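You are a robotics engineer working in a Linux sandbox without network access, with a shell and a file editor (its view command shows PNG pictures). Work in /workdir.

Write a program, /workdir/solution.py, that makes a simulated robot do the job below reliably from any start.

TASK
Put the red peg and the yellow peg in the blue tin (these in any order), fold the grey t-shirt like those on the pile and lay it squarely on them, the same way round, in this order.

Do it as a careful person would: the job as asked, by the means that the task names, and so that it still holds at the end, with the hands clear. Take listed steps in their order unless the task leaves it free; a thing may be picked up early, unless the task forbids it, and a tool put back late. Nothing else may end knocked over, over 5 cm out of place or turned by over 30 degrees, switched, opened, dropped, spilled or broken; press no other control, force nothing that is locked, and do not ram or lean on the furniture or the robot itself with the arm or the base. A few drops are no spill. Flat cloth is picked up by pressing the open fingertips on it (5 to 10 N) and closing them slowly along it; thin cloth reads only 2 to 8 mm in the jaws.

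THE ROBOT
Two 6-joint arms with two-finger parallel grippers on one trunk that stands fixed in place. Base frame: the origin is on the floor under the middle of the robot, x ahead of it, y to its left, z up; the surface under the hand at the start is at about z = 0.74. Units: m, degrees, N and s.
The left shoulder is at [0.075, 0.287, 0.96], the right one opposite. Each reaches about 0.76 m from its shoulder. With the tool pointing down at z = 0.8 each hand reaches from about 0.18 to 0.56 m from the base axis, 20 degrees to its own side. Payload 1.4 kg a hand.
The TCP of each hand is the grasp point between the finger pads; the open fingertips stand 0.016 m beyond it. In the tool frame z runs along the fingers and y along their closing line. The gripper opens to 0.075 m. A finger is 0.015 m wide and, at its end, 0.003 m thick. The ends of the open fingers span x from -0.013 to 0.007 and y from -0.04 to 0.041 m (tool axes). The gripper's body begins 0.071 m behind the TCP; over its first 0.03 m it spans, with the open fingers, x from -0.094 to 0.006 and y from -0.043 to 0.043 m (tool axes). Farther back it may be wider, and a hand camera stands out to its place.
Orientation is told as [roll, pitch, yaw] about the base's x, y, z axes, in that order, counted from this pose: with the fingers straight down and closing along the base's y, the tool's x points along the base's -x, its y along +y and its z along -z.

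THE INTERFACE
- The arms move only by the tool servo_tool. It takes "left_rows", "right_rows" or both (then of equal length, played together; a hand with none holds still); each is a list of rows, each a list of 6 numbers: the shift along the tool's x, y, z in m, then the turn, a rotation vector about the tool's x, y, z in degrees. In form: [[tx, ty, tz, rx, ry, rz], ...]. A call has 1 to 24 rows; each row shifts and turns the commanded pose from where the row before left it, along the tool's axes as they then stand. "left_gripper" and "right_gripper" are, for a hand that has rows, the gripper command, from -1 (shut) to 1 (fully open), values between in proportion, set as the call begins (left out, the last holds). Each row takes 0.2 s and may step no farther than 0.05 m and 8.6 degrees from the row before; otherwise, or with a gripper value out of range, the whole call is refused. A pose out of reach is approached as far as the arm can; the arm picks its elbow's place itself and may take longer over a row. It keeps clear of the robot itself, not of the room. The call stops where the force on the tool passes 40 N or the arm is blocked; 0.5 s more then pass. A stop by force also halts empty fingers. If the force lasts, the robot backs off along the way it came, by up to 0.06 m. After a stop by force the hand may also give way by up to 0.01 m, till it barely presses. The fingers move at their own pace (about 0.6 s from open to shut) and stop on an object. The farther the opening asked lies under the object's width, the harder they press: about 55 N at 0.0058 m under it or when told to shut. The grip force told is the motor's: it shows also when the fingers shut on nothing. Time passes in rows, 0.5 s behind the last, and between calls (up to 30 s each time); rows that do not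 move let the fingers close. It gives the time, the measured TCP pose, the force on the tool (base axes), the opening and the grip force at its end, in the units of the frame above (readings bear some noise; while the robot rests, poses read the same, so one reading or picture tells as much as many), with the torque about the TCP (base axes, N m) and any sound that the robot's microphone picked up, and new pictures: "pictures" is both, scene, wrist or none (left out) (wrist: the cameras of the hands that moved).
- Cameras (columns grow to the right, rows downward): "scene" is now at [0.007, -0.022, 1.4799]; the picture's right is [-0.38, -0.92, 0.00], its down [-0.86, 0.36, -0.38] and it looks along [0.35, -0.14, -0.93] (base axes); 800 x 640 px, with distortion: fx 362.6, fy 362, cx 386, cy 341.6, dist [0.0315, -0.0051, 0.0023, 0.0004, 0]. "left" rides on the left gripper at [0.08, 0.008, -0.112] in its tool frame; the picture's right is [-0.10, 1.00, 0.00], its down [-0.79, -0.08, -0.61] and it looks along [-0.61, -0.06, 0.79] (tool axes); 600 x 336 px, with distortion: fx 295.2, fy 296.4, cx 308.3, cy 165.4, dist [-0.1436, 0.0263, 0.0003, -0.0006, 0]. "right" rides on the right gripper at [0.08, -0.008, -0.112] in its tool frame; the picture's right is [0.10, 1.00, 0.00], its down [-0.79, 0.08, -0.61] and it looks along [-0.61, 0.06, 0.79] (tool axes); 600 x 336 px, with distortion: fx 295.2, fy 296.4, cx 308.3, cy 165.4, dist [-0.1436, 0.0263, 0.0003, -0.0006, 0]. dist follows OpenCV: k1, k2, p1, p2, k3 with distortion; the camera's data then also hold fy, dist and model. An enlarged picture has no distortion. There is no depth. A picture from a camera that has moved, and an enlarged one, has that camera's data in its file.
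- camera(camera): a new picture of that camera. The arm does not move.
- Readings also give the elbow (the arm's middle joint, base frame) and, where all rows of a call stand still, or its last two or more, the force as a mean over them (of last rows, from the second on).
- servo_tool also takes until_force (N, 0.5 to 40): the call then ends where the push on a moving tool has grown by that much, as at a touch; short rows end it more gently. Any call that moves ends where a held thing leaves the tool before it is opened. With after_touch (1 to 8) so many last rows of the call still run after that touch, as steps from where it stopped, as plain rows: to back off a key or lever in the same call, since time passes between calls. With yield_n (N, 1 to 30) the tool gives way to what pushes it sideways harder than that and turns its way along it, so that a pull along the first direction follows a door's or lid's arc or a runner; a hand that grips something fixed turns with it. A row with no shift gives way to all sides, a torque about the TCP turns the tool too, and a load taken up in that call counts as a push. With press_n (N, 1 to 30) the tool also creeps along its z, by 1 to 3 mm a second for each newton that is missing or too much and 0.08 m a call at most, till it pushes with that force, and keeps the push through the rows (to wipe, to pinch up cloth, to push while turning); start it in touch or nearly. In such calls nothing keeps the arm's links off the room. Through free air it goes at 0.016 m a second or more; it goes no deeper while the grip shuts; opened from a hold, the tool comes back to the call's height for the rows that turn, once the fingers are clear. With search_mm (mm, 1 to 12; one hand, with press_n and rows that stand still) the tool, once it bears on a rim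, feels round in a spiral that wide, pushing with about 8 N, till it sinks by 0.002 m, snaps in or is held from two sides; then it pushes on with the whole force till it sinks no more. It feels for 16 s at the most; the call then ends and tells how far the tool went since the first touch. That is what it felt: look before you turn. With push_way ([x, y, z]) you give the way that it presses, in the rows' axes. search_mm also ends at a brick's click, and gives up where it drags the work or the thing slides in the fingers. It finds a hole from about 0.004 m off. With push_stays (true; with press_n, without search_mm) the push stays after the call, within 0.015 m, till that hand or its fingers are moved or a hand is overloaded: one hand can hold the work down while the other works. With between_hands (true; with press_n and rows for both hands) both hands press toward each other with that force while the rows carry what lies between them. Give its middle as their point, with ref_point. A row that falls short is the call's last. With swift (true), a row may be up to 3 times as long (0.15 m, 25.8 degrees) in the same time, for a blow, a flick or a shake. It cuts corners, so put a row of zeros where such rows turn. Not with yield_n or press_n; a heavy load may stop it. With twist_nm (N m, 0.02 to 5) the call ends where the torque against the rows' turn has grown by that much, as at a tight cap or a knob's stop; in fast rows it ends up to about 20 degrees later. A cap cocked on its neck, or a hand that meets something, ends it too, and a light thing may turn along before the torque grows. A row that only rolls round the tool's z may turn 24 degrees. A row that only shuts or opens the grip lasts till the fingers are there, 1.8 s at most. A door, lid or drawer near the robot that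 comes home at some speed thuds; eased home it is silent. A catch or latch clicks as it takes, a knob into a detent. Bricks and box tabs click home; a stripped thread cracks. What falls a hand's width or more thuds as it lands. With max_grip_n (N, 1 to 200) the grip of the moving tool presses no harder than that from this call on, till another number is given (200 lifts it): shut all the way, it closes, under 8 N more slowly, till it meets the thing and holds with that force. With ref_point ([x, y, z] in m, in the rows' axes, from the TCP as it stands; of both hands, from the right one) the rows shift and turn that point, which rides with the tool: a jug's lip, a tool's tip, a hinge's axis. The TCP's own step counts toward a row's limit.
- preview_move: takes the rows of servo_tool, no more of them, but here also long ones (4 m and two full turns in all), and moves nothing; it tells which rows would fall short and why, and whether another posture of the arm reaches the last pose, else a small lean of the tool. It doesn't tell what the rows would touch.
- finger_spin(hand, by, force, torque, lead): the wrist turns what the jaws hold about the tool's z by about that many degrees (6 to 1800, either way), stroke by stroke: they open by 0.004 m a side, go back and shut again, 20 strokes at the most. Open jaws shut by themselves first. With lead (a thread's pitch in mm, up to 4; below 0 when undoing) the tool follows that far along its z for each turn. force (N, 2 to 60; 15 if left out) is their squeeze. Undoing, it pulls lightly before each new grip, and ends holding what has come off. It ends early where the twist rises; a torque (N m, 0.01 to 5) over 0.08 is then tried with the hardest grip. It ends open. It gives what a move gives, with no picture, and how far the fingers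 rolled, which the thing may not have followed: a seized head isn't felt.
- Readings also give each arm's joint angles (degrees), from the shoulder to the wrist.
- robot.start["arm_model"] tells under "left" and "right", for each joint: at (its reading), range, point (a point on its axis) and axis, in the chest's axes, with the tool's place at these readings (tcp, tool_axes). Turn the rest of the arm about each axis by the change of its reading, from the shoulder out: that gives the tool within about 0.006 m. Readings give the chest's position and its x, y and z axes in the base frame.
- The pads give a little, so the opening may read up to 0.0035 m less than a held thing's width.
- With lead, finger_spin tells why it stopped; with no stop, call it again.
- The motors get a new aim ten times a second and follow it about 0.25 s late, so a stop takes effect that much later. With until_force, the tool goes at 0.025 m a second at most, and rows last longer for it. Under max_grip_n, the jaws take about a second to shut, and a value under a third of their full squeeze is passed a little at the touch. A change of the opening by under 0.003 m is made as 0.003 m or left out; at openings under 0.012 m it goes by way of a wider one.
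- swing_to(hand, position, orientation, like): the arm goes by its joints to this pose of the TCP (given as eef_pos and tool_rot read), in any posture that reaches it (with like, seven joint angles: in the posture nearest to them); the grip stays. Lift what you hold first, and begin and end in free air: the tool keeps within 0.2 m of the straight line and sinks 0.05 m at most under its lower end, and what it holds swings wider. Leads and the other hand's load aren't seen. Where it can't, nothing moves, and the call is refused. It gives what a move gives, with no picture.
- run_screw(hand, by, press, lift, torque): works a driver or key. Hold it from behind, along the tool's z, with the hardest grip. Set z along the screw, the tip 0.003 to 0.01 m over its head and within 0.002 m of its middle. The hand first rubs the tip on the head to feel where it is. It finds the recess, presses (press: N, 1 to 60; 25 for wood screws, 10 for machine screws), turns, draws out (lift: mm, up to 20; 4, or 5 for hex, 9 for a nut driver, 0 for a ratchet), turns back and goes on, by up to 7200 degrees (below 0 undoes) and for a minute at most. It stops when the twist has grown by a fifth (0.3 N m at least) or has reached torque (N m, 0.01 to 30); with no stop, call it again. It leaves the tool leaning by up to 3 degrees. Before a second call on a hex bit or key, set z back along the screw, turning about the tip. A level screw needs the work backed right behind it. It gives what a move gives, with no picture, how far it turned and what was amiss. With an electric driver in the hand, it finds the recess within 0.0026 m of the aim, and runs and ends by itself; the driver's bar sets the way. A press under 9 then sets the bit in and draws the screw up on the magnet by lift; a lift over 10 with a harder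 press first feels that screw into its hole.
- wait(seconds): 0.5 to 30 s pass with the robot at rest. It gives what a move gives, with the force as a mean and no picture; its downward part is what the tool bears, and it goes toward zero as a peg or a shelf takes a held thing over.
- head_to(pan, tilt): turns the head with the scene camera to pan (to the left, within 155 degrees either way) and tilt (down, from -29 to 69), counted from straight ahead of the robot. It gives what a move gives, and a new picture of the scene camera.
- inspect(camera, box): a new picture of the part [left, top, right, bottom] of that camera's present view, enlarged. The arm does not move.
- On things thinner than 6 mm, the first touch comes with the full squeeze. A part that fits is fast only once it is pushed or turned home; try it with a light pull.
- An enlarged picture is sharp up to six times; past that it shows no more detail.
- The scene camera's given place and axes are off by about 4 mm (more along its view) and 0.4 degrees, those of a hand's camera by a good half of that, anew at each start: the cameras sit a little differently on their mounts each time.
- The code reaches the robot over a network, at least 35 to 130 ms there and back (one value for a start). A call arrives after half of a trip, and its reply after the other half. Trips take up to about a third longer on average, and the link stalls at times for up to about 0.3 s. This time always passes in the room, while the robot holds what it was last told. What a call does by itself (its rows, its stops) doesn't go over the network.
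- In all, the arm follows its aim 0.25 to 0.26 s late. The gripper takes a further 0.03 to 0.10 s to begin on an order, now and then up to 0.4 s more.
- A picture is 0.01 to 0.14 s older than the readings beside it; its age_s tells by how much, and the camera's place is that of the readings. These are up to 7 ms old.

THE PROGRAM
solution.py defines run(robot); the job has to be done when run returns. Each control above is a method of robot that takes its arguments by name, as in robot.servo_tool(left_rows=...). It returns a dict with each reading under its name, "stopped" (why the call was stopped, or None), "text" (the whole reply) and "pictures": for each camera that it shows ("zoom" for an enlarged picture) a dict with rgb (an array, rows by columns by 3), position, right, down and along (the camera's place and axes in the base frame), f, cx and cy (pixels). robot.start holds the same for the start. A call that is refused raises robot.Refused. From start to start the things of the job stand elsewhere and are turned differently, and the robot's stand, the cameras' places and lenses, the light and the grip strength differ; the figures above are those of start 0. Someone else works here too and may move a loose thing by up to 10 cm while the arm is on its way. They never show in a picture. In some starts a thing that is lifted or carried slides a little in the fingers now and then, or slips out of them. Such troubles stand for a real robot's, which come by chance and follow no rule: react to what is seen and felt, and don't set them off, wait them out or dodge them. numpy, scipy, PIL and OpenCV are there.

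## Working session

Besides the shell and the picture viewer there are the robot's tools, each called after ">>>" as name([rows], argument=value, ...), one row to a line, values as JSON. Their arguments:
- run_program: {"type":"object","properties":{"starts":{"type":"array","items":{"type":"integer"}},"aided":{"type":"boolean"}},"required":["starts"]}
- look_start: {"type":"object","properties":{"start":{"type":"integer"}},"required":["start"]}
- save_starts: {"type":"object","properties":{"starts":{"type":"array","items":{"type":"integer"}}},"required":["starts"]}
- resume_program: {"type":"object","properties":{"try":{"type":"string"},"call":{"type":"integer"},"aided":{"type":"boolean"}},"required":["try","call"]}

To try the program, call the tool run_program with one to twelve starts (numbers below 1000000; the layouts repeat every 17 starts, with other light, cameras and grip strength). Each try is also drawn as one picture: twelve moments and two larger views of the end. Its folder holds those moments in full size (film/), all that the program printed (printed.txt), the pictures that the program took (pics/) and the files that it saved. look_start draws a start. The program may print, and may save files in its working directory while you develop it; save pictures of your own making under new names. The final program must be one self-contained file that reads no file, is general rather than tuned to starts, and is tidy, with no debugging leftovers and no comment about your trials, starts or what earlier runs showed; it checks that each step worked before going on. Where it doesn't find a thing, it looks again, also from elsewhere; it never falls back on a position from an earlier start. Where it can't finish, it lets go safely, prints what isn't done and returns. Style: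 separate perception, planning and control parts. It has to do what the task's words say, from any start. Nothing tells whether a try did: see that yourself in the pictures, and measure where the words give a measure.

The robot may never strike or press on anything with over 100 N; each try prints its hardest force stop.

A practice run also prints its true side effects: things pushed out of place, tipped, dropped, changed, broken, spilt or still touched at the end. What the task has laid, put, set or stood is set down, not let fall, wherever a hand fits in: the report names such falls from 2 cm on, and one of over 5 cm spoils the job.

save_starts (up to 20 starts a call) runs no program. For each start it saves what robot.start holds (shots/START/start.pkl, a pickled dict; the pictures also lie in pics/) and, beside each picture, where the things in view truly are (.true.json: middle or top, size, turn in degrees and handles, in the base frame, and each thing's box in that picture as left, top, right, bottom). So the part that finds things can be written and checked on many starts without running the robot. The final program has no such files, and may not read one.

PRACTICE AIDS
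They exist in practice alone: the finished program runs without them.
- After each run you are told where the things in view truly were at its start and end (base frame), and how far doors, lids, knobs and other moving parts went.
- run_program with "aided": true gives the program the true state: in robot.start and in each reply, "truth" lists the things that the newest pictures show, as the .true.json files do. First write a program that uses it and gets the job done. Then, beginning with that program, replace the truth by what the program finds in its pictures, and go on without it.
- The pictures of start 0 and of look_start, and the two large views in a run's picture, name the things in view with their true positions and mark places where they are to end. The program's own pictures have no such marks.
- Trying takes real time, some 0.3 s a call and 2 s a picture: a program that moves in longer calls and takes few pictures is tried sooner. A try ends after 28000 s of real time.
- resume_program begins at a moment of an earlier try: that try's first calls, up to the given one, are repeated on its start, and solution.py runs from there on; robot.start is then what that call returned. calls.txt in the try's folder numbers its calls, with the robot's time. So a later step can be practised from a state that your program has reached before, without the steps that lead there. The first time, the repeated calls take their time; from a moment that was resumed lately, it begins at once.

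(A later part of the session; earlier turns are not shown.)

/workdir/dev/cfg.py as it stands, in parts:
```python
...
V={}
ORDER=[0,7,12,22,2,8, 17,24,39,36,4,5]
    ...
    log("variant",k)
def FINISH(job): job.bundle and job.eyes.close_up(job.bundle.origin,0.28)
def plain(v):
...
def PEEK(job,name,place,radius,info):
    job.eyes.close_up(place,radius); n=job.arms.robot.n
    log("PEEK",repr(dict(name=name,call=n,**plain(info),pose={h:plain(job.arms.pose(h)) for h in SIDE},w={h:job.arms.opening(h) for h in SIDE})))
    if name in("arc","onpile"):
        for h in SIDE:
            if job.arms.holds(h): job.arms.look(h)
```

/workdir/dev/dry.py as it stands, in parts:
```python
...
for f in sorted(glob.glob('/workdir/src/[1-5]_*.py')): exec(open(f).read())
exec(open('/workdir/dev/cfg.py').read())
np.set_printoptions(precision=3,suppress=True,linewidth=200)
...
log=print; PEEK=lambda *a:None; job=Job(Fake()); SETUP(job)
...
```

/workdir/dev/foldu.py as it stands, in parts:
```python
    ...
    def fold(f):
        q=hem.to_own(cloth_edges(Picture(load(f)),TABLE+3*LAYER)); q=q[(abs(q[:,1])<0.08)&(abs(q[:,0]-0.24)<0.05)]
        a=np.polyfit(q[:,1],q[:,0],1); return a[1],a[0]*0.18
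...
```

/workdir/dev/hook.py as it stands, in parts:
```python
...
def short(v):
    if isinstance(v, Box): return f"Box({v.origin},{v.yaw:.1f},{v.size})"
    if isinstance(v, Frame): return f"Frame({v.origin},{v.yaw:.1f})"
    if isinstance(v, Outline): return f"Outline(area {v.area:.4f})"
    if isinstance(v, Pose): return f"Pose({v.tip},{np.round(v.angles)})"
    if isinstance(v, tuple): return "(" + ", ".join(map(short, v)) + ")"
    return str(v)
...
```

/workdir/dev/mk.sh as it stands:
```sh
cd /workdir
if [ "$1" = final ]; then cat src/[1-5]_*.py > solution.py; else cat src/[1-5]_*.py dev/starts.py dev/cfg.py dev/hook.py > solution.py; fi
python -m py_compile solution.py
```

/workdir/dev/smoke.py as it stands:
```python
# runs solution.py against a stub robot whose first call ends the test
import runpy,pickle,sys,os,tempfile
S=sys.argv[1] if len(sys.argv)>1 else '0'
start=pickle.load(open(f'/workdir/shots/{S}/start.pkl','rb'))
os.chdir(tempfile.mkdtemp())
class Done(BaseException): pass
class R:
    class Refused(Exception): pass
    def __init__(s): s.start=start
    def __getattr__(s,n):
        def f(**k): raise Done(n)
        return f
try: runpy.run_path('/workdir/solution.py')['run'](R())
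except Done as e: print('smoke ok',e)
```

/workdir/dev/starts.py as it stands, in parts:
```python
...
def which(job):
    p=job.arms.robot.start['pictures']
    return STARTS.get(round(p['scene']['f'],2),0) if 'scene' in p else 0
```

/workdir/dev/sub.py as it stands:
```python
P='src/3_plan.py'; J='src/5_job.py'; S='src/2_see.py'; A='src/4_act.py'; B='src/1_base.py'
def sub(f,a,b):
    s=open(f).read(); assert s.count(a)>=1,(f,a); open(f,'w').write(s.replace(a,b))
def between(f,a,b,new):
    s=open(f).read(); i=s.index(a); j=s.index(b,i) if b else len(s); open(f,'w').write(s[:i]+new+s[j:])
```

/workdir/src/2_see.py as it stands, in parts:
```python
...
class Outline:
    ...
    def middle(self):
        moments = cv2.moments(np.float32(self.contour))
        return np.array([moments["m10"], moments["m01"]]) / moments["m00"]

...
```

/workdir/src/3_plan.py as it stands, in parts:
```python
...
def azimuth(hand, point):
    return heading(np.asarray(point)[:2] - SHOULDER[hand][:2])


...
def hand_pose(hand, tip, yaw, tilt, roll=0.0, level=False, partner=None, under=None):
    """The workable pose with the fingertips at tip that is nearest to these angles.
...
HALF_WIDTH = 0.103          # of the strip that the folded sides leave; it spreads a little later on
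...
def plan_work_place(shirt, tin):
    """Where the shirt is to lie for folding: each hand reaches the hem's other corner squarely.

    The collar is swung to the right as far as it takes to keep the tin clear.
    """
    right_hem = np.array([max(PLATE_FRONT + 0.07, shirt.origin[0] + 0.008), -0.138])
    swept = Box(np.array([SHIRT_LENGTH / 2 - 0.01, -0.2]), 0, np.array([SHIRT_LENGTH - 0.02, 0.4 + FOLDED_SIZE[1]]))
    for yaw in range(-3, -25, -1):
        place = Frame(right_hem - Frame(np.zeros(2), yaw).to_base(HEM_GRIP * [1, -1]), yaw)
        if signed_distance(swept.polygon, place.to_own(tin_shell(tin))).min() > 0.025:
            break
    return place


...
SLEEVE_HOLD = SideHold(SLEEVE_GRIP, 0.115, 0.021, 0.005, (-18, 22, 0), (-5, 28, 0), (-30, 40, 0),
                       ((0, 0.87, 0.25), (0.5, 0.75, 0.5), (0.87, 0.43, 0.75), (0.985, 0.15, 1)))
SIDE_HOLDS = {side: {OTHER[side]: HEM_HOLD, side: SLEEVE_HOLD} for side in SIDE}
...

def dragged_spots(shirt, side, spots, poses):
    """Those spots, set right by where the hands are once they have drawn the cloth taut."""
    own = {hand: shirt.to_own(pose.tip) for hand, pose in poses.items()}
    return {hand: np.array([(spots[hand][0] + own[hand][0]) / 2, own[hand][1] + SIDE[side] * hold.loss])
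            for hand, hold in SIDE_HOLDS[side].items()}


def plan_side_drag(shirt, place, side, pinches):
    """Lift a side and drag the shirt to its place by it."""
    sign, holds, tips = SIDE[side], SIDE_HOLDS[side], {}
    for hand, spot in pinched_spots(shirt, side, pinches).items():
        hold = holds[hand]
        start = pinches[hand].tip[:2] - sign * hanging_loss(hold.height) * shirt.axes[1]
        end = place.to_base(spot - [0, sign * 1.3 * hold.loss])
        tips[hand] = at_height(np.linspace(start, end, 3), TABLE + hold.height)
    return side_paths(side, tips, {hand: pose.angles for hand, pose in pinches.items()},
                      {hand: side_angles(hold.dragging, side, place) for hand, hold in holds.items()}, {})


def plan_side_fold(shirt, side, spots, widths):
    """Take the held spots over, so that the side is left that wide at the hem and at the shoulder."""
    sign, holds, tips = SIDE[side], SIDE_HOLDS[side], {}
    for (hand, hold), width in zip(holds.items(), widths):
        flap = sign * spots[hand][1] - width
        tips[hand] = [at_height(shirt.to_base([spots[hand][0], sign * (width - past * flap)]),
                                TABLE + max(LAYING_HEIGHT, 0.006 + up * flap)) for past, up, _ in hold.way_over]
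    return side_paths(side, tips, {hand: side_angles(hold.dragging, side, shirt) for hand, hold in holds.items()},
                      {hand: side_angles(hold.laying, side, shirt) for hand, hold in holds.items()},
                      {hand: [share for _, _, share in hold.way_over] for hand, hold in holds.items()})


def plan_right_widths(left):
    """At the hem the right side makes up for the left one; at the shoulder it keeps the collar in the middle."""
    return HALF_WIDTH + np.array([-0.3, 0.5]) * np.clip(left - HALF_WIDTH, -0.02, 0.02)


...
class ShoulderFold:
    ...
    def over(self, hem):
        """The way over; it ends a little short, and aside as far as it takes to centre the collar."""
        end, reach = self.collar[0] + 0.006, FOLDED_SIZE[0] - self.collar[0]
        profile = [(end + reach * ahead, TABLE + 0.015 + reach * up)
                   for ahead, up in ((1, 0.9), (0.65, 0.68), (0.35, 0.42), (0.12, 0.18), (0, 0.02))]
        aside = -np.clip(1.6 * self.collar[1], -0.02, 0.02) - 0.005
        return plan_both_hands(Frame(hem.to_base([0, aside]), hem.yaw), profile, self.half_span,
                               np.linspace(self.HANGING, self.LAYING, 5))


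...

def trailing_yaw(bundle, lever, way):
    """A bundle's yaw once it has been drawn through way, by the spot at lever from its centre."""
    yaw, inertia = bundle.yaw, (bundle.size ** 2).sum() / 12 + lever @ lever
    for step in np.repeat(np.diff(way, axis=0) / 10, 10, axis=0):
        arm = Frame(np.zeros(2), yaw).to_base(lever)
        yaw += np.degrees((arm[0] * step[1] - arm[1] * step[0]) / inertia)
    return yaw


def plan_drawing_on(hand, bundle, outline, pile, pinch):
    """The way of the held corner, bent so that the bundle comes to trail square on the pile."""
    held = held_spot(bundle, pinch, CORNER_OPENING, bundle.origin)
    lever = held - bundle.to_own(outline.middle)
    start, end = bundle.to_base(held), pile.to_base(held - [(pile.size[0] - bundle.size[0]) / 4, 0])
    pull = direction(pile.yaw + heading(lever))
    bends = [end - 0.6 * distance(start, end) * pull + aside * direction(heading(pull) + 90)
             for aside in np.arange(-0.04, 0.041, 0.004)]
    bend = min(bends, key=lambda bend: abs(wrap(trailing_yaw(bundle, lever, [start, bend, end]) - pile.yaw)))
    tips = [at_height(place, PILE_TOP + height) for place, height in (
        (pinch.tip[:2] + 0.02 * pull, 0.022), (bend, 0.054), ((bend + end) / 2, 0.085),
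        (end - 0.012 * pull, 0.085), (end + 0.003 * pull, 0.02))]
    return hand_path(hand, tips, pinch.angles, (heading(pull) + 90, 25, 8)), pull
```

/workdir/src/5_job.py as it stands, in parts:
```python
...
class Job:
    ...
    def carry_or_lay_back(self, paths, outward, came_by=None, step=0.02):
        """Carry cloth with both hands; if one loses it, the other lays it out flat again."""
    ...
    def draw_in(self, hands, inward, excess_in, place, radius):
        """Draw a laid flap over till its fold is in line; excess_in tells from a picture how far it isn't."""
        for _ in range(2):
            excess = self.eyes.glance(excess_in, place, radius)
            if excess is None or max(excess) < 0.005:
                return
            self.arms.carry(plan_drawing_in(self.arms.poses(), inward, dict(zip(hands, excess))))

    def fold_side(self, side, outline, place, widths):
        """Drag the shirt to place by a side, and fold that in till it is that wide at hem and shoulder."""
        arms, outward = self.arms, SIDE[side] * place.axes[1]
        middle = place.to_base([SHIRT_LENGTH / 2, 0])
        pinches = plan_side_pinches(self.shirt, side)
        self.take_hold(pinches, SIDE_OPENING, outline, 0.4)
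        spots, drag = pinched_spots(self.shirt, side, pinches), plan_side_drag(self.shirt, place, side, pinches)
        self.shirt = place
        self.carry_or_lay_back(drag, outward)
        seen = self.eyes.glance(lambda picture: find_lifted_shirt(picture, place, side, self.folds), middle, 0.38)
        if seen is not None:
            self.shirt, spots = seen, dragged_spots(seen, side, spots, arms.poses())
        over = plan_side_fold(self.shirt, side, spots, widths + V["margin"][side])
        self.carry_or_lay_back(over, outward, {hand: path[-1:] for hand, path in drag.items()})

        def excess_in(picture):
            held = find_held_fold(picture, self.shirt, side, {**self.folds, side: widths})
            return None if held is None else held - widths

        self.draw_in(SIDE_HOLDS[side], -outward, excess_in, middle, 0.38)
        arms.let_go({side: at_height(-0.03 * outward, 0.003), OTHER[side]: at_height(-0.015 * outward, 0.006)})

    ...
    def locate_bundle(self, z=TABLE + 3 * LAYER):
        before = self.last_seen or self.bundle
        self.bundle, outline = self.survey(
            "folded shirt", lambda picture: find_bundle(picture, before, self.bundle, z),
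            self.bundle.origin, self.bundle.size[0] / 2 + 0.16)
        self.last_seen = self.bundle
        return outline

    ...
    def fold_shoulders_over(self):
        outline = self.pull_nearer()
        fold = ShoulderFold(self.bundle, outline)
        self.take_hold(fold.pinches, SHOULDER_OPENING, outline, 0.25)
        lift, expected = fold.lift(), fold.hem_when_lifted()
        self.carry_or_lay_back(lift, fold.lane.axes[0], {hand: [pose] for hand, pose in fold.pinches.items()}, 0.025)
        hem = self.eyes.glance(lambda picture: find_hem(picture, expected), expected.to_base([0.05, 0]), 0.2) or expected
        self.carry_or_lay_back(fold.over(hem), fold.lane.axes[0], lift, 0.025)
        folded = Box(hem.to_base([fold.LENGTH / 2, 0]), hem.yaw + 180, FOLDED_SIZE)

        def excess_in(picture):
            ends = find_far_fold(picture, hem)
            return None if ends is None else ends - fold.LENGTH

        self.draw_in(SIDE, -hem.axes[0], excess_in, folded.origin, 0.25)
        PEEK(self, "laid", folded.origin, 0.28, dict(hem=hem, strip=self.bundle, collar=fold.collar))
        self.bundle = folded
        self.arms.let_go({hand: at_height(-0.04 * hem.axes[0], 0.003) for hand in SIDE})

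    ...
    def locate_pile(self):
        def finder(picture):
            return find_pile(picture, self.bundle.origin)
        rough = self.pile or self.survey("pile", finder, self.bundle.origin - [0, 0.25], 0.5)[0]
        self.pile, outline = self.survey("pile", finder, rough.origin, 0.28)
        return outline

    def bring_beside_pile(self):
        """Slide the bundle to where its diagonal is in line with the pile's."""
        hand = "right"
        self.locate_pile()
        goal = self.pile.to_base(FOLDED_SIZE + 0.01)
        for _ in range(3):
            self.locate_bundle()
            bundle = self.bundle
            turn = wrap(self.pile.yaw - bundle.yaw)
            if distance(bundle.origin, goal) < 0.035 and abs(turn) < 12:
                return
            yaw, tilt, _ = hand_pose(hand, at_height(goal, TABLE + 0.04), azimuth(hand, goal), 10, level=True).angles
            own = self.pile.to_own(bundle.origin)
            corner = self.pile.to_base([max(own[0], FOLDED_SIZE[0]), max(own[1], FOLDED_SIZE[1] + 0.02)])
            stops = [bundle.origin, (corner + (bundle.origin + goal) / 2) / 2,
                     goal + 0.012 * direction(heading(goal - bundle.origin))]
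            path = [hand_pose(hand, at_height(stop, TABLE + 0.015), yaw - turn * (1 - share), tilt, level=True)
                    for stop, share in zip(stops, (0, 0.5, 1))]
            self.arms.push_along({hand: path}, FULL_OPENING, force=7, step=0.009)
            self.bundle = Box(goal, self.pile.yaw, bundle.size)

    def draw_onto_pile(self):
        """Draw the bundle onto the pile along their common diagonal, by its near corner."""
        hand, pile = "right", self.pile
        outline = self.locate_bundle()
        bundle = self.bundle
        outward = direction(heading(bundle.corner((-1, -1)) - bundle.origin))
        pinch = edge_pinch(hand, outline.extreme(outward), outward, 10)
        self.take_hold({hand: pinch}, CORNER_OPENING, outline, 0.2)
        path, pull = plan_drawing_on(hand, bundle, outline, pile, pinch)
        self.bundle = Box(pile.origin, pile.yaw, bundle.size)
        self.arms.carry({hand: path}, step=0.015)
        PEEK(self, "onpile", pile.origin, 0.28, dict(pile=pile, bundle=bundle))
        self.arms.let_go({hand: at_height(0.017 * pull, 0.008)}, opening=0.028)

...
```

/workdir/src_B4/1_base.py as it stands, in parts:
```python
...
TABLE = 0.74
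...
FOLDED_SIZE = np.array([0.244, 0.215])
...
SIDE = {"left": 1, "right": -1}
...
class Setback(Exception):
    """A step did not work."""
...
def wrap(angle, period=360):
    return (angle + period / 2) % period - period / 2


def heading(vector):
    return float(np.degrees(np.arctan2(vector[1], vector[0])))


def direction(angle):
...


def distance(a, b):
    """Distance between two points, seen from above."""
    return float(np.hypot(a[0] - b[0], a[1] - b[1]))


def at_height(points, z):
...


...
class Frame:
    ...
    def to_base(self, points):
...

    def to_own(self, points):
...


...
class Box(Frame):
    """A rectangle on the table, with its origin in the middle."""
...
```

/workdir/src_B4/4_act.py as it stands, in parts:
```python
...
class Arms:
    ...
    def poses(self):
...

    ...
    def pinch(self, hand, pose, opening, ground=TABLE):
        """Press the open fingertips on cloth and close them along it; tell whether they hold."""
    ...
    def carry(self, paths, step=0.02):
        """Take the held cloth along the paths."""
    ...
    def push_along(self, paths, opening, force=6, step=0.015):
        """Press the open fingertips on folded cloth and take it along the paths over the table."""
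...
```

```bash
cd /workdir && cp -r src src_B5 && cat > /tmp/e.py <<'EOF'
exec(open('dev/sub.py').read())
between(P,'def dragged_spots(','def plan_side_drag(','''def dragged_spots(shirt, side, spots, poses):
    """Those spots, checked by where the hands are once the cloth is taut; in doubt, the flap is short."""
    checked = {}
    for hand, hold in SIDE_HOLDS[side].items():
        (u, v), (hand_u, hand_v) = spots[hand], shirt.to_own(poses[hand].tip)
        doubt = abs(hand_v + SIDE[side] * hold.loss - v)
        checked[hand] = np.array([(u + hand_u) / 2, v - SIDE[side] * doubt])
    return checked


''')
sub(P,'''    """Take the held spots over, so that the side is left that wide at the hem and at the shoulder."""
    sign, holds, tips = SIDE[side], SIDE_HOLDS[side], {}
    for (hand, hold), width in zip(holds.items(), widths):''','''    """Take the held spots over, so that the side is left a little wider than widths (hem, shoulder)."""
    sign, holds, tips = SIDE[side], SIDE_HOLDS[side], {}
    for (hand, hold), width in zip(holds.items(), widths + 0.008):''')
sub(J,'widths + V["margin"][side]','widths')
sub(P,'''    """At the hem the right side makes up for the left one; at the shoulder it keeps the collar in the middle."""
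    return HALF_WIDTH + np.array([-0.3, 0.5]) * np.clip(left - HALF_WIDTH, -0.02, 0.02)''','''    """At the hem the right side makes up for the left one; at the shoulder it keeps the collar in the middle."""
    return HALF_WIDTH + np.array([-0.3, 0.3]) * np.clip(left - HALF_WIDTH, -0.02, 0.02) - [0, 0.006]''')
sub(P,'aside = -np.clip(1.6 * self.collar[1], -0.02, 0.02) - 0.005','aside = -np.clip(self.collar[1] / 2, -0.01, 0.01)')
sub(P,'it ends a little short, and aside as far as it takes to centre the collar','it ends a little short, and aside so that collar and shoulders share any offset')
sub(P,'.min() > 0.025:\n            break','.min() > 0.04:\n            break')
sub(J,'max(excess) < 0.005','max(excess) < 0.004')
sub(P,'def trailing_yaw(','''def plan_slide(hand, bundle, goal):
    """A stroke that takes the bundle to goal: pressed on ahead of its middle, it trails straight."""
    way = heading(goal.origin - bundle.origin)
    lever = 0.065 * direction(way - goal.yaw)
    start, end = bundle.to_base(lever), goal.to_base(lever) + 0.012 * direction(way)
    yaw = azimuth(hand, end) + wrap(way + 90 - azimuth(hand, end), 180)
    yaw, tilt, _ = hand_pose(hand, at_height(end, TABLE + 0.04), yaw, 10, level=True).angles
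    return {hand: [hand_pose(hand, at_height(tip, TABLE + 0.015), yaw + turn, tilt, level=True)
                   for tip, turn in zip(np.linspace(start, end, 3), np.linspace(wrap(bundle.yaw - goal.yaw), 0, 3))]}


def trailing_yaw(''')
between(J,'    def bring_beside_pile(','    def draw_onto_pile(','''    def bring_beside_pile(self):
        """Slide the bundle to where its diagonal is in line with the pile's."""
        self.locate_pile()
        goal = Box(self.pile.to_base(FOLDED_SIZE + 0.012), self.pile.yaw, self.bundle.size)
        for _ in range(3):
            self.locate_bundle()
            if distance(self.bundle.origin, goal.origin) < 0.03:
                return
            self.arms.push_along(plan_slide("right", self.bundle, goal), 0.04, force=7, step=0.009)
            self.bundle = goal
        raise Setback("the folded shirt did not get there")

''')
sub(P,'[start, bend, end]) - pile.yaw)))','[start, bend, end]) - pile.yaw - V["bias"])))')
sub(P,'''(pinch.tip[:2] + 0.02 * pull, 0.022), (bend, 0.054), ((bend + end) / 2, 0.085),''','''(pinch.tip[:2] + 0.02 * pull, 0.022), (bend, V["h"][0]), ((bend + end) / 2, V["h"][1]),''')
sub(J,'''        self.arms.carry({hand: path}, step=0.015)
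''','''        self.arms.carry({hand: path[:2]}, step=0.015)
        PEEK(self, "drag1", pile.to_base([0.12, 0.1]), 0.33, dict(pile=pile, bundle=bundle))
        self.arms.carry({hand: path[2:3]}, step=0.015)
        PEEK(self, "drag2", pile.to_base([0.06, 0.05]), 0.3, dict(pile=pile, bundle=bundle))
        self.arms.carry({hand: path[3:]}, step=0.015)
''')
sub(J,'''        self.carry_or_lay_back(fold.over(hem)''','''        PEEK(self, "hanging", expected.to_base([0.42, 0]), 0.33, {})
        self.carry_or_lay_back(fold.over(hem)''')
EOF
python /tmp/e.py && python - <<'EOF'
s=open('/workdir/dev/cfg.py').read()
a=s.index('ORDER='); b=s.index('def FINISH')
s=s[:a]+'''ORDER=[0,12,39,8, 4,22,36,7, 5,17,2,24]
def SETUP(job):
    import dataclasses
    i=ORDER.index(which(job)); k=i//4
    grip,yaw=[((0.378,0.266),-18),((0.381,0.262),-38),((0.3866,0.2596),-45)][k]
    for side in SIDE: SIDE_HOLDS[side][side]=dataclasses.replace(SLEEVE_HOLD,grip=np.array(grip),pinching=(yaw,22,0))
    V.update(bias=5,h=[(0.054,0.085),(0.1,0.12)][i%2])
    log("variant",k,i%2)
'''+s[b:]
open('/workdir/dev/cfg.py','w').write(s)
EOF
sh dev/mk.sh && python dev/smoke.py 7 && cat dev/dry.py | head -60
```

```text
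smoke ok servo_tool
# dry run of the cloth steps with a perfect fake robot and made-up outlines
import sys,pickle,glob; sys.path.insert(0,'/workdir/dev')
for f in sorted(glob.glob('/workdir/src/[1-5]_*.py')): exec(open(f).read())
exec(open('/workdir/dev/cfg.py').read())
np.set_printoptions(precision=3,suppress=True,linewidth=200)
S=int(sys.argv[1]); which=lambda job:S
class Fake:
    class Refused(Exception): pass
    def __init__(s):
        s.p={h:[PARKED[h].tcp,PARKED[h].axes] for h in SIDE}; s.w={h:0.075 for h in SIDE}; s.start=s.rep()
    def rep(s):
        r=dict(stopped=None,text='',pictures={})
        for h,(t,a) in s.p.items():
            r[h+'_eef_pos']=t; r[h+'_tool_rot']=Rotation.from_matrix(a@TOOL_DOWN).as_euler('xyz',degrees=True); r[h+'_grip_width']=s.w[h]; r[h+'_ft_force']=[0,0,0]; r[h+'_grasp_force']=10
        return r
    def servo_tool(s,**k):
        for h in SIDE:
            if h+'_gripper' in k: s.w[h]=max(0.0035,(k[h+'_gripper']+1)/2*0.075)
            for row in k.get(h+'_rows',[]):
                t,a=s.p[h]; s.p[h]=[t+a@row[:3],a@Rotation.from_rotvec(row[3:],degrees=True).as_matrix()]
        return s.rep()
def dense(poly,z=0.745):
    c=np.linspace(poly,np.roll(poly,-1,axis=0),60,endpoint=False).transpose(1,0,2).reshape(-1,2); return Outline(c,c,z)
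log=print; PEEK=lambda *a:None; job=Job(Fake()); SETUP(job)
find_lifted_shirt=lambda p,place,*a:place; find_held_fold=lambda p,s,side,f:f[side]+0.001; find_far_fold=lambda *a:np.array([0.233,0.233]); hand_error=lambda *a:None; find_hem=lambda *a:None
job.arms.look=lambda h:None; job.eyes.close_up=lambda *a:None
_f=Arms.follow
def follow(self,paths,**k):
    if len(next(iter(paths.values())))in range(2,9) and 'turn' not in k or 'press_n' in k:
        for h,p in paths.items(): print('  ',h[0],*[f"{np.round(q.tip,2)}{tuple(q.angles.round().astype(int).tolist())}{'!%d'%shortfall(h,q.tcp,q.axes) if shortfall(h,q.tcp,q.axes)>1 else ''}" for q in p])
    _f(self,paths,**k)
Arms.follow=follow
yc=float(sys.argv[2]); x0=float(sys.argv[3])
job.tin=Box(np.array(eval(sys.argv[5]) if len(sys.argv)>5 else [0.688,yc+0.31]),-20,TIN_INSIDE)
_pi=Arms.pinch
def pi(self,h,p,*a,**k):
    print('   PINCH',h[0],p.tip,p.angles.round(),shortfall(h,p.tcp,p.axes).round(1)); return _pi(self,h,p,*a,**k)
Arms.pinch=pi
_pa=Arms.push_along
def pa(self,paths,*a,**k):
    if len(paths)==1 and job.bundle.size[0]>0.4:
        p=paths['right']; job.bundle=Box(job.bundle.origin+(p[-1].tip-p[0].tip)[:2],job.bundle.yaw,job.bundle.size)
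    _pa(self,paths,*a,**k)
Arms.push_along=pa
def survey(name,finder,place=None,radius=0):
    job.arms.park()
    if name=='flat shirt': f=Frame(np.array([x0,yc]),0.); return f,dense(f.to_base(shirt_polygon({})))
    if name=='half-folded shirt': return job.shirt,dense(job.shirt.to_base(shirt_polygon({"left":[0.1,0.107]}))),np.array([0.1,0.107])
    if name=='folded shirt':
        b=job.bundle
        if b.size[0]>0.4:
            half=np.vstack([(0,0.1),(0.468,0.107),HALF_SHIRT[6:]]); return b,dense(b.to_base(np.vstack([half,half[-2::-1]*[1,-1]])-[NECK/2,0]))
        return b,dense(b.polygon)
    if name=='pile': b=Box(np.array([0.357,yc-0.37]),-10.,FOLDED_SIZE); return b,dense(b.polygon)
job.survey=survey
for i,(n,st) in enumerate(job.steps()):
    if i>=2 and i in eval(sys.argv[4] if len(sys.argv)>4 else 'range(20)'): print('==',n); st()
```

```bash
cd /workdir && python dev/dry.py 8 -0.13 0.284 "[2,3,4,5,6,7]" "[0.797,0.155]" 2>&1 | cut -c1-260; python dev/dry.py 7 -0.23 0.184 "[2,3]" | cut -c1-260;  python dev/dry.py 24 -0.23 0.184 "[2,3]" | grep PINCH
```

```text
variant 0 1
== fold the shirt's left side in
   PINCH r [0.312 0.043 0.74 ] [ -0. -21.  -2.] 0.4
   r [0.31 0.04 0.74](0, -21, -2)!1
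   PINCH l [0.662 0.136 0.74 ] [-18.  34.  -2.] 0.0
   l [0.66 0.14 0.74](-18, 34, -2)
   l [0.66 0.09 0.86](-16, 42, 0) [0.68 0.15 0.86](-15, 40, 0) [0.69 0.21 0.86](-13, 42, 0)
   r [0.31 0.03 0.78](-1, -17, 10) [0.33 0.11 0.78](-2, -14, 20) [0.34 0.18 0.78](-3, -10, 30)
   l [0.68 0.09 0.86](-19, 45, 0) [0.67 0.03 0.85](-26, 48, 0) [ 0.66 -0.02  0.8 ](-32, 49, 0) [ 0.66 -0.03  0.77](-38, 50, 0)
   r [0.33 0.14 0.79](-3, -11, 35) [0.33 0.12 0.8 ](-3, -10, 42) [0.33 0.1  0.78](-8, -10, 42) [0.33 0.1  0.76](-8, -12, 42)
   l [ 0.66 -0.06  0.77](-38, 50, 0)!8 [ 0.66 -0.06  0.83](-38, 56, 0)
   r [0.33 0.08 0.77](-8, -12, 42) [0.33 0.08 0.83](-8, -12, 42)
== fold its right side in
   PINCH l [ 0.292 -0.138  0.74 ] [-8.  1.  2.] 4.5
   l [ 0.29 -0.14  0.74](-8, 1, 2)!4
   PINCH r [ 0.626 -0.279  0.74 ] [10. 22.  2.] 0.0
   r [ 0.63 -0.28  0.74](10, 22, 2)
   r [ 0.63 -0.23  0.86](8, 28, 0) [ 0.65 -0.25  0.86](7, 30, 0) [ 0.66 -0.27  0.86](5, 32, 0)
   l [ 0.29 -0.13  0.78](-7, -3, -10) [ 0.3  -0.16  0.78](-6, -6, -20) [ 0.31 -0.19  0.78](-5, -10, -30)
   r [ 0.66 -0.15  0.87](11, 37, 0) [ 0.66 -0.08  0.85](18, 40, 0) [ 0.66 -0.03  0.81](24, 43, 0) [ 0.66 -0.02  0.77](30, 44, 0)
   l [ 0.31 -0.16  0.79](-5, -11, -35) [ 0.31 -0.13  0.8 ](-5, -12, -42) [ 0.31 -0.12  0.78](0, -12, -42) [ 0.31 -0.11  0.76](0, -12, -42)
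   r [0.66 0.01 0.77](30, 44, 0)!8 [0.66 0.01 0.83](30, 48, 0)
   l [ 0.31 -0.1   0.77](0, -12, -42) [ 0.31 -0.1   0.83](0, -12, -42)
== fold its shoulders over
   r [ 0.4  -0.04  0.75](0, -10, 0)
   r [ 0.24 -0.04  0.75](0, -10, 0)
   r [ 0.24 -0.04  0.76](0, -10, 0) [ 0.24 -0.04  0.82](0, -10, 0)
   PINCH l [0.59  0.047 0.748] [-68.  33.  -3.] 4.6
   l [0.59 0.05 0.75](-68, 33, -3)!4
   PINCH r [ 0.59  -0.135  0.748] [73. 29.  4.] 4.1
   r [ 0.59 -0.14  0.75](73, 29, 4)!4
   l [0.58 0.05 0.79](-70, 31, 1) [0.59 0.05 0.88](-70, 34, 5) [0.6  0.05 0.96](-65, 40, 12)
   r [ 0.58 -0.13  0.79](70, 31, -1) [ 0.59 -0.13  0.88](70, 30, -5) [ 0.6  -0.13  0.96](70, 36, -12)
   l [0.54 0.05 0.93](-70, 30, 8) [0.47 0.05 0.89](-75, 29, 11) [0.41 0.05 0.84](-80, 28, 13) [0.36 0.05 0.79](-85, 26, 15) [0.34 0.05 0.76](-90, 25, 18)
   r [ 0.54 -0.13  0.93](70, 30, -8) [ 0.47 -0.13  0.89](75, 29, -11) [ 0.41 -0.13  0.84](80, 28, -13) [ 0.36 -0.13  0.79](85, 26, -15) [ 0.34 -0.13  0.76](90, 25, -18)
   l [0.3  0.05 0.76](-90, 25, 18) [0.3  0.05 0.82](-90, 25, 18)
   r [ 0.3  -0.13  0.76](90, 25, -18) [ 0.3  -0.13  0.82](90, 25, -18)
== turn it round
   l [0.48 0.03 0.76](-77, 10, 0)
   r [ 0.33 -0.12  0.76](-20, 10, 0)
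   l [0.46 0.05 0.76](-55, 10, 0) [0.43 0.06 0.76](-34, 10, 0) [0.39 0.05 0.76](-13, 10, 0) [0.36 0.03 0.76](8, 10, 0)
   r [ 0.36 -0.15  0.76](1, 10, 0) [ 0.41 -0.16  0.76](22, 10, 0) [ 0.46 -0.16  0.76](43, 10, 0) [ 0.5  -0.15  0.76](65, 10, 0)
   l [0.36 0.03 0.76](8, 10, 0) [0.36 0.03 0.82](8, 10, 0)
   r [ 0.5  -0.15  0.76](65, 10, 0) [ 0.5  -0.15  0.82](65, 10, 0)
   l [0.51 0.01 0.76](-76, 12, 4)
   r [ 0.35 -0.13  0.76](-22, 10, 0)
   l [0.48 0.04 0.76](-55, 10, 0) [0.44 0.05 0.76](-34, 10, 0) [0.4  0.05 0.76](-13, 10, 0) [0.36 0.03 0.76](9, 10, 0)
   r [ 0.38 -0.16  0.76](-1, 10, 0) [ 0.42 -0.17  0.76](21, 10, 0) [ 0.46 -0.17  0.76](42, 10, 0) [ 0.5  -0.15  0.76](63, 10, 0)
   l [0.36 0.03 0.76](9, 10, 0) [0.36 0.03 0.82](9, 10, 0)
   r [ 0.5  -0.15  0.76](63, 10, 0) [ 0.5  -0.15  0.82](63, 10, 0)
== bring it beside the pile
   r [ 0.47 -0.11  0.76](25, 44, 0)
   r [ 0.58 -0.24  0.76](25, 44, 0) [ 0.7  -0.38  0.76](25, 44, 0)
   r [ 0.7  -0.38  0.77](25, 44, 0) [ 0.7  -0.38  0.83](25, 46, 0)
== lay it on the pile
   PINCH r [ 0.52  -0.399  0.748] [-59.  10.   9.] 0.0
   r [ 0.52 -0.4   0.75](-59, 10, 9)
   r [ 0.5  -0.41  0.8 ](-59, 13, 7) [ 0.41 -0.42  0.88](-59, 16, 7)
   r [ 0.26 -0.56  0.87](-59, 22, 8) [ 0.25 -0.57  0.8 ](-59, 23, 8)
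   r [ 0.23 -0.57  0.81](-59, 23, 8) [ 0.23 -0.57  0.87](-59, 23, 8)
variant 1 1
== fold the shirt's left side in
   PINCH r [ 0.212 -0.057  0.74 ] [ -0. -25.  -2.] 0.0
   r [ 0.21 -0.06  0.74](0, -25, -2)
   PINCH l [0.565 0.032 0.74 ] [-38.  22.  -2.] 0.0
   l [0.56 0.03 0.74](-38, 22, -2)
   l [ 0.56 -0.01  0.86](-35, 32, 0) [0.64 0.04 0.86](-31, 40, 0) [0.71 0.09 0.86](-28, 52, 0)
   r [ 0.21 -0.07  0.78](-6, -20, 10) [0.29 0.05 0.78](-12, -15, 20) [0.36 0.16 0.78](-18, -10, 30)
   l [ 0.67 -0.01  0.86](-34, 51, 4) [ 0.64 -0.07  0.84](-40, 52, 4) [ 0.62 -0.12  0.8 ](-47, 55, 0) [ 0.62 -0.13  0.77](-53, 56, 4)
   r [0.35 0.12 0.79](-23, -11, 43) [0.34 0.1  0.8 ](-23, -10, 50) [0.33 0.09 0.78](-28, -10, 46) [0.33 0.08 0.76](-28, -10, 50)
   l [ 0.6  -0.16  0.77](-53, 56, 4)!3 [ 0.6  -0.16  0.83](-53, 58, 4)
   r [0.32 0.07 0.77](-28, -10, 50) [0.32 0.07 0.83](-28, -10, 50)
== fold its right side in
   PINCH l [ 0.235 -0.138  0.74 ] [-23.  -5.   1.] 3.6
   l [ 0.24 -0.14  0.74](-23, -5, 1)!3
   PINCH r [ 0.525 -0.358  0.74 ] [15. 22.  1.] 0.0
   r [ 0.53 -0.36  0.74](15, 22, 1)
   r [ 0.54 -0.31  0.86](12, 24, 0) [ 0.58 -0.34  0.86](8, 26, 0) [ 0.61 -0.36  0.86](5, 28, 0)
   l [ 0.24 -0.13  0.78](-17, -7, -10) [ 0.25 -0.21  0.78](-11, -6, -20) [ 0.27 -0.29  0.78](-5, -6, -38)
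   r [ 0.61 -0.25  0.86](11, 31, 0) [ 0.61 -0.18  0.85](18, 34, 0) [ 0.61 -0.13  0.8 ](24, 37, 0) [ 0.61 -0.11  0.77](30, 40, 0)
   l [ 0.27 -0.25  0.79](0, -11, -43) [ 0.27 -0.23  0.8 ](5, -12, -46) [ 0.27 -0.21  0.78](5, -14, -50) [ 0.27 -0.21  0.76](-5, -4, -54)
   r [ 0.61 -0.08  0.77](30, 40, 0) [ 0.61 -0.08  0.83](30, 40, 0)
   l [ 0.27 -0.19  0.77](-5, -4, -54) [ 0.27 -0.19  0.83](-5, -4, -54)
   PINCH r [ 0.212 -0.057  0.74 ] [ -0. -25.  -2.] 0.0
   PINCH l [0.571 0.03  0.74 ] [-45.  24.  -1.] 0.0
   PINCH l [ 0.235 -0.138  0.74 ] [-23.  -5.   1.] 3.6
   PINCH r [ 0.531 -0.358  0.74 ] [22. 22.  2.] 0.0
```

```bash
cd /workdir && cat > /tmp/e.py <<'EOF'
exec(open('dev/sub.py').read())
sub(P,'.min() > 0.04:\n            break','.min() > 0.04 + 0.0008 * yaw:\n            break')
sub(P,'The collar is swung to the right as far as it takes to keep the tin clear.','The collar is swung to the right to keep the tin clear; the farther, the less room is asked.')
EOF
python /tmp/e.py; sh dev/mk.sh && python dev/smoke.py 7 && python dev/smoke.py 24
```

```text
smoke ok servo_tool
smoke ok servo_tool
```

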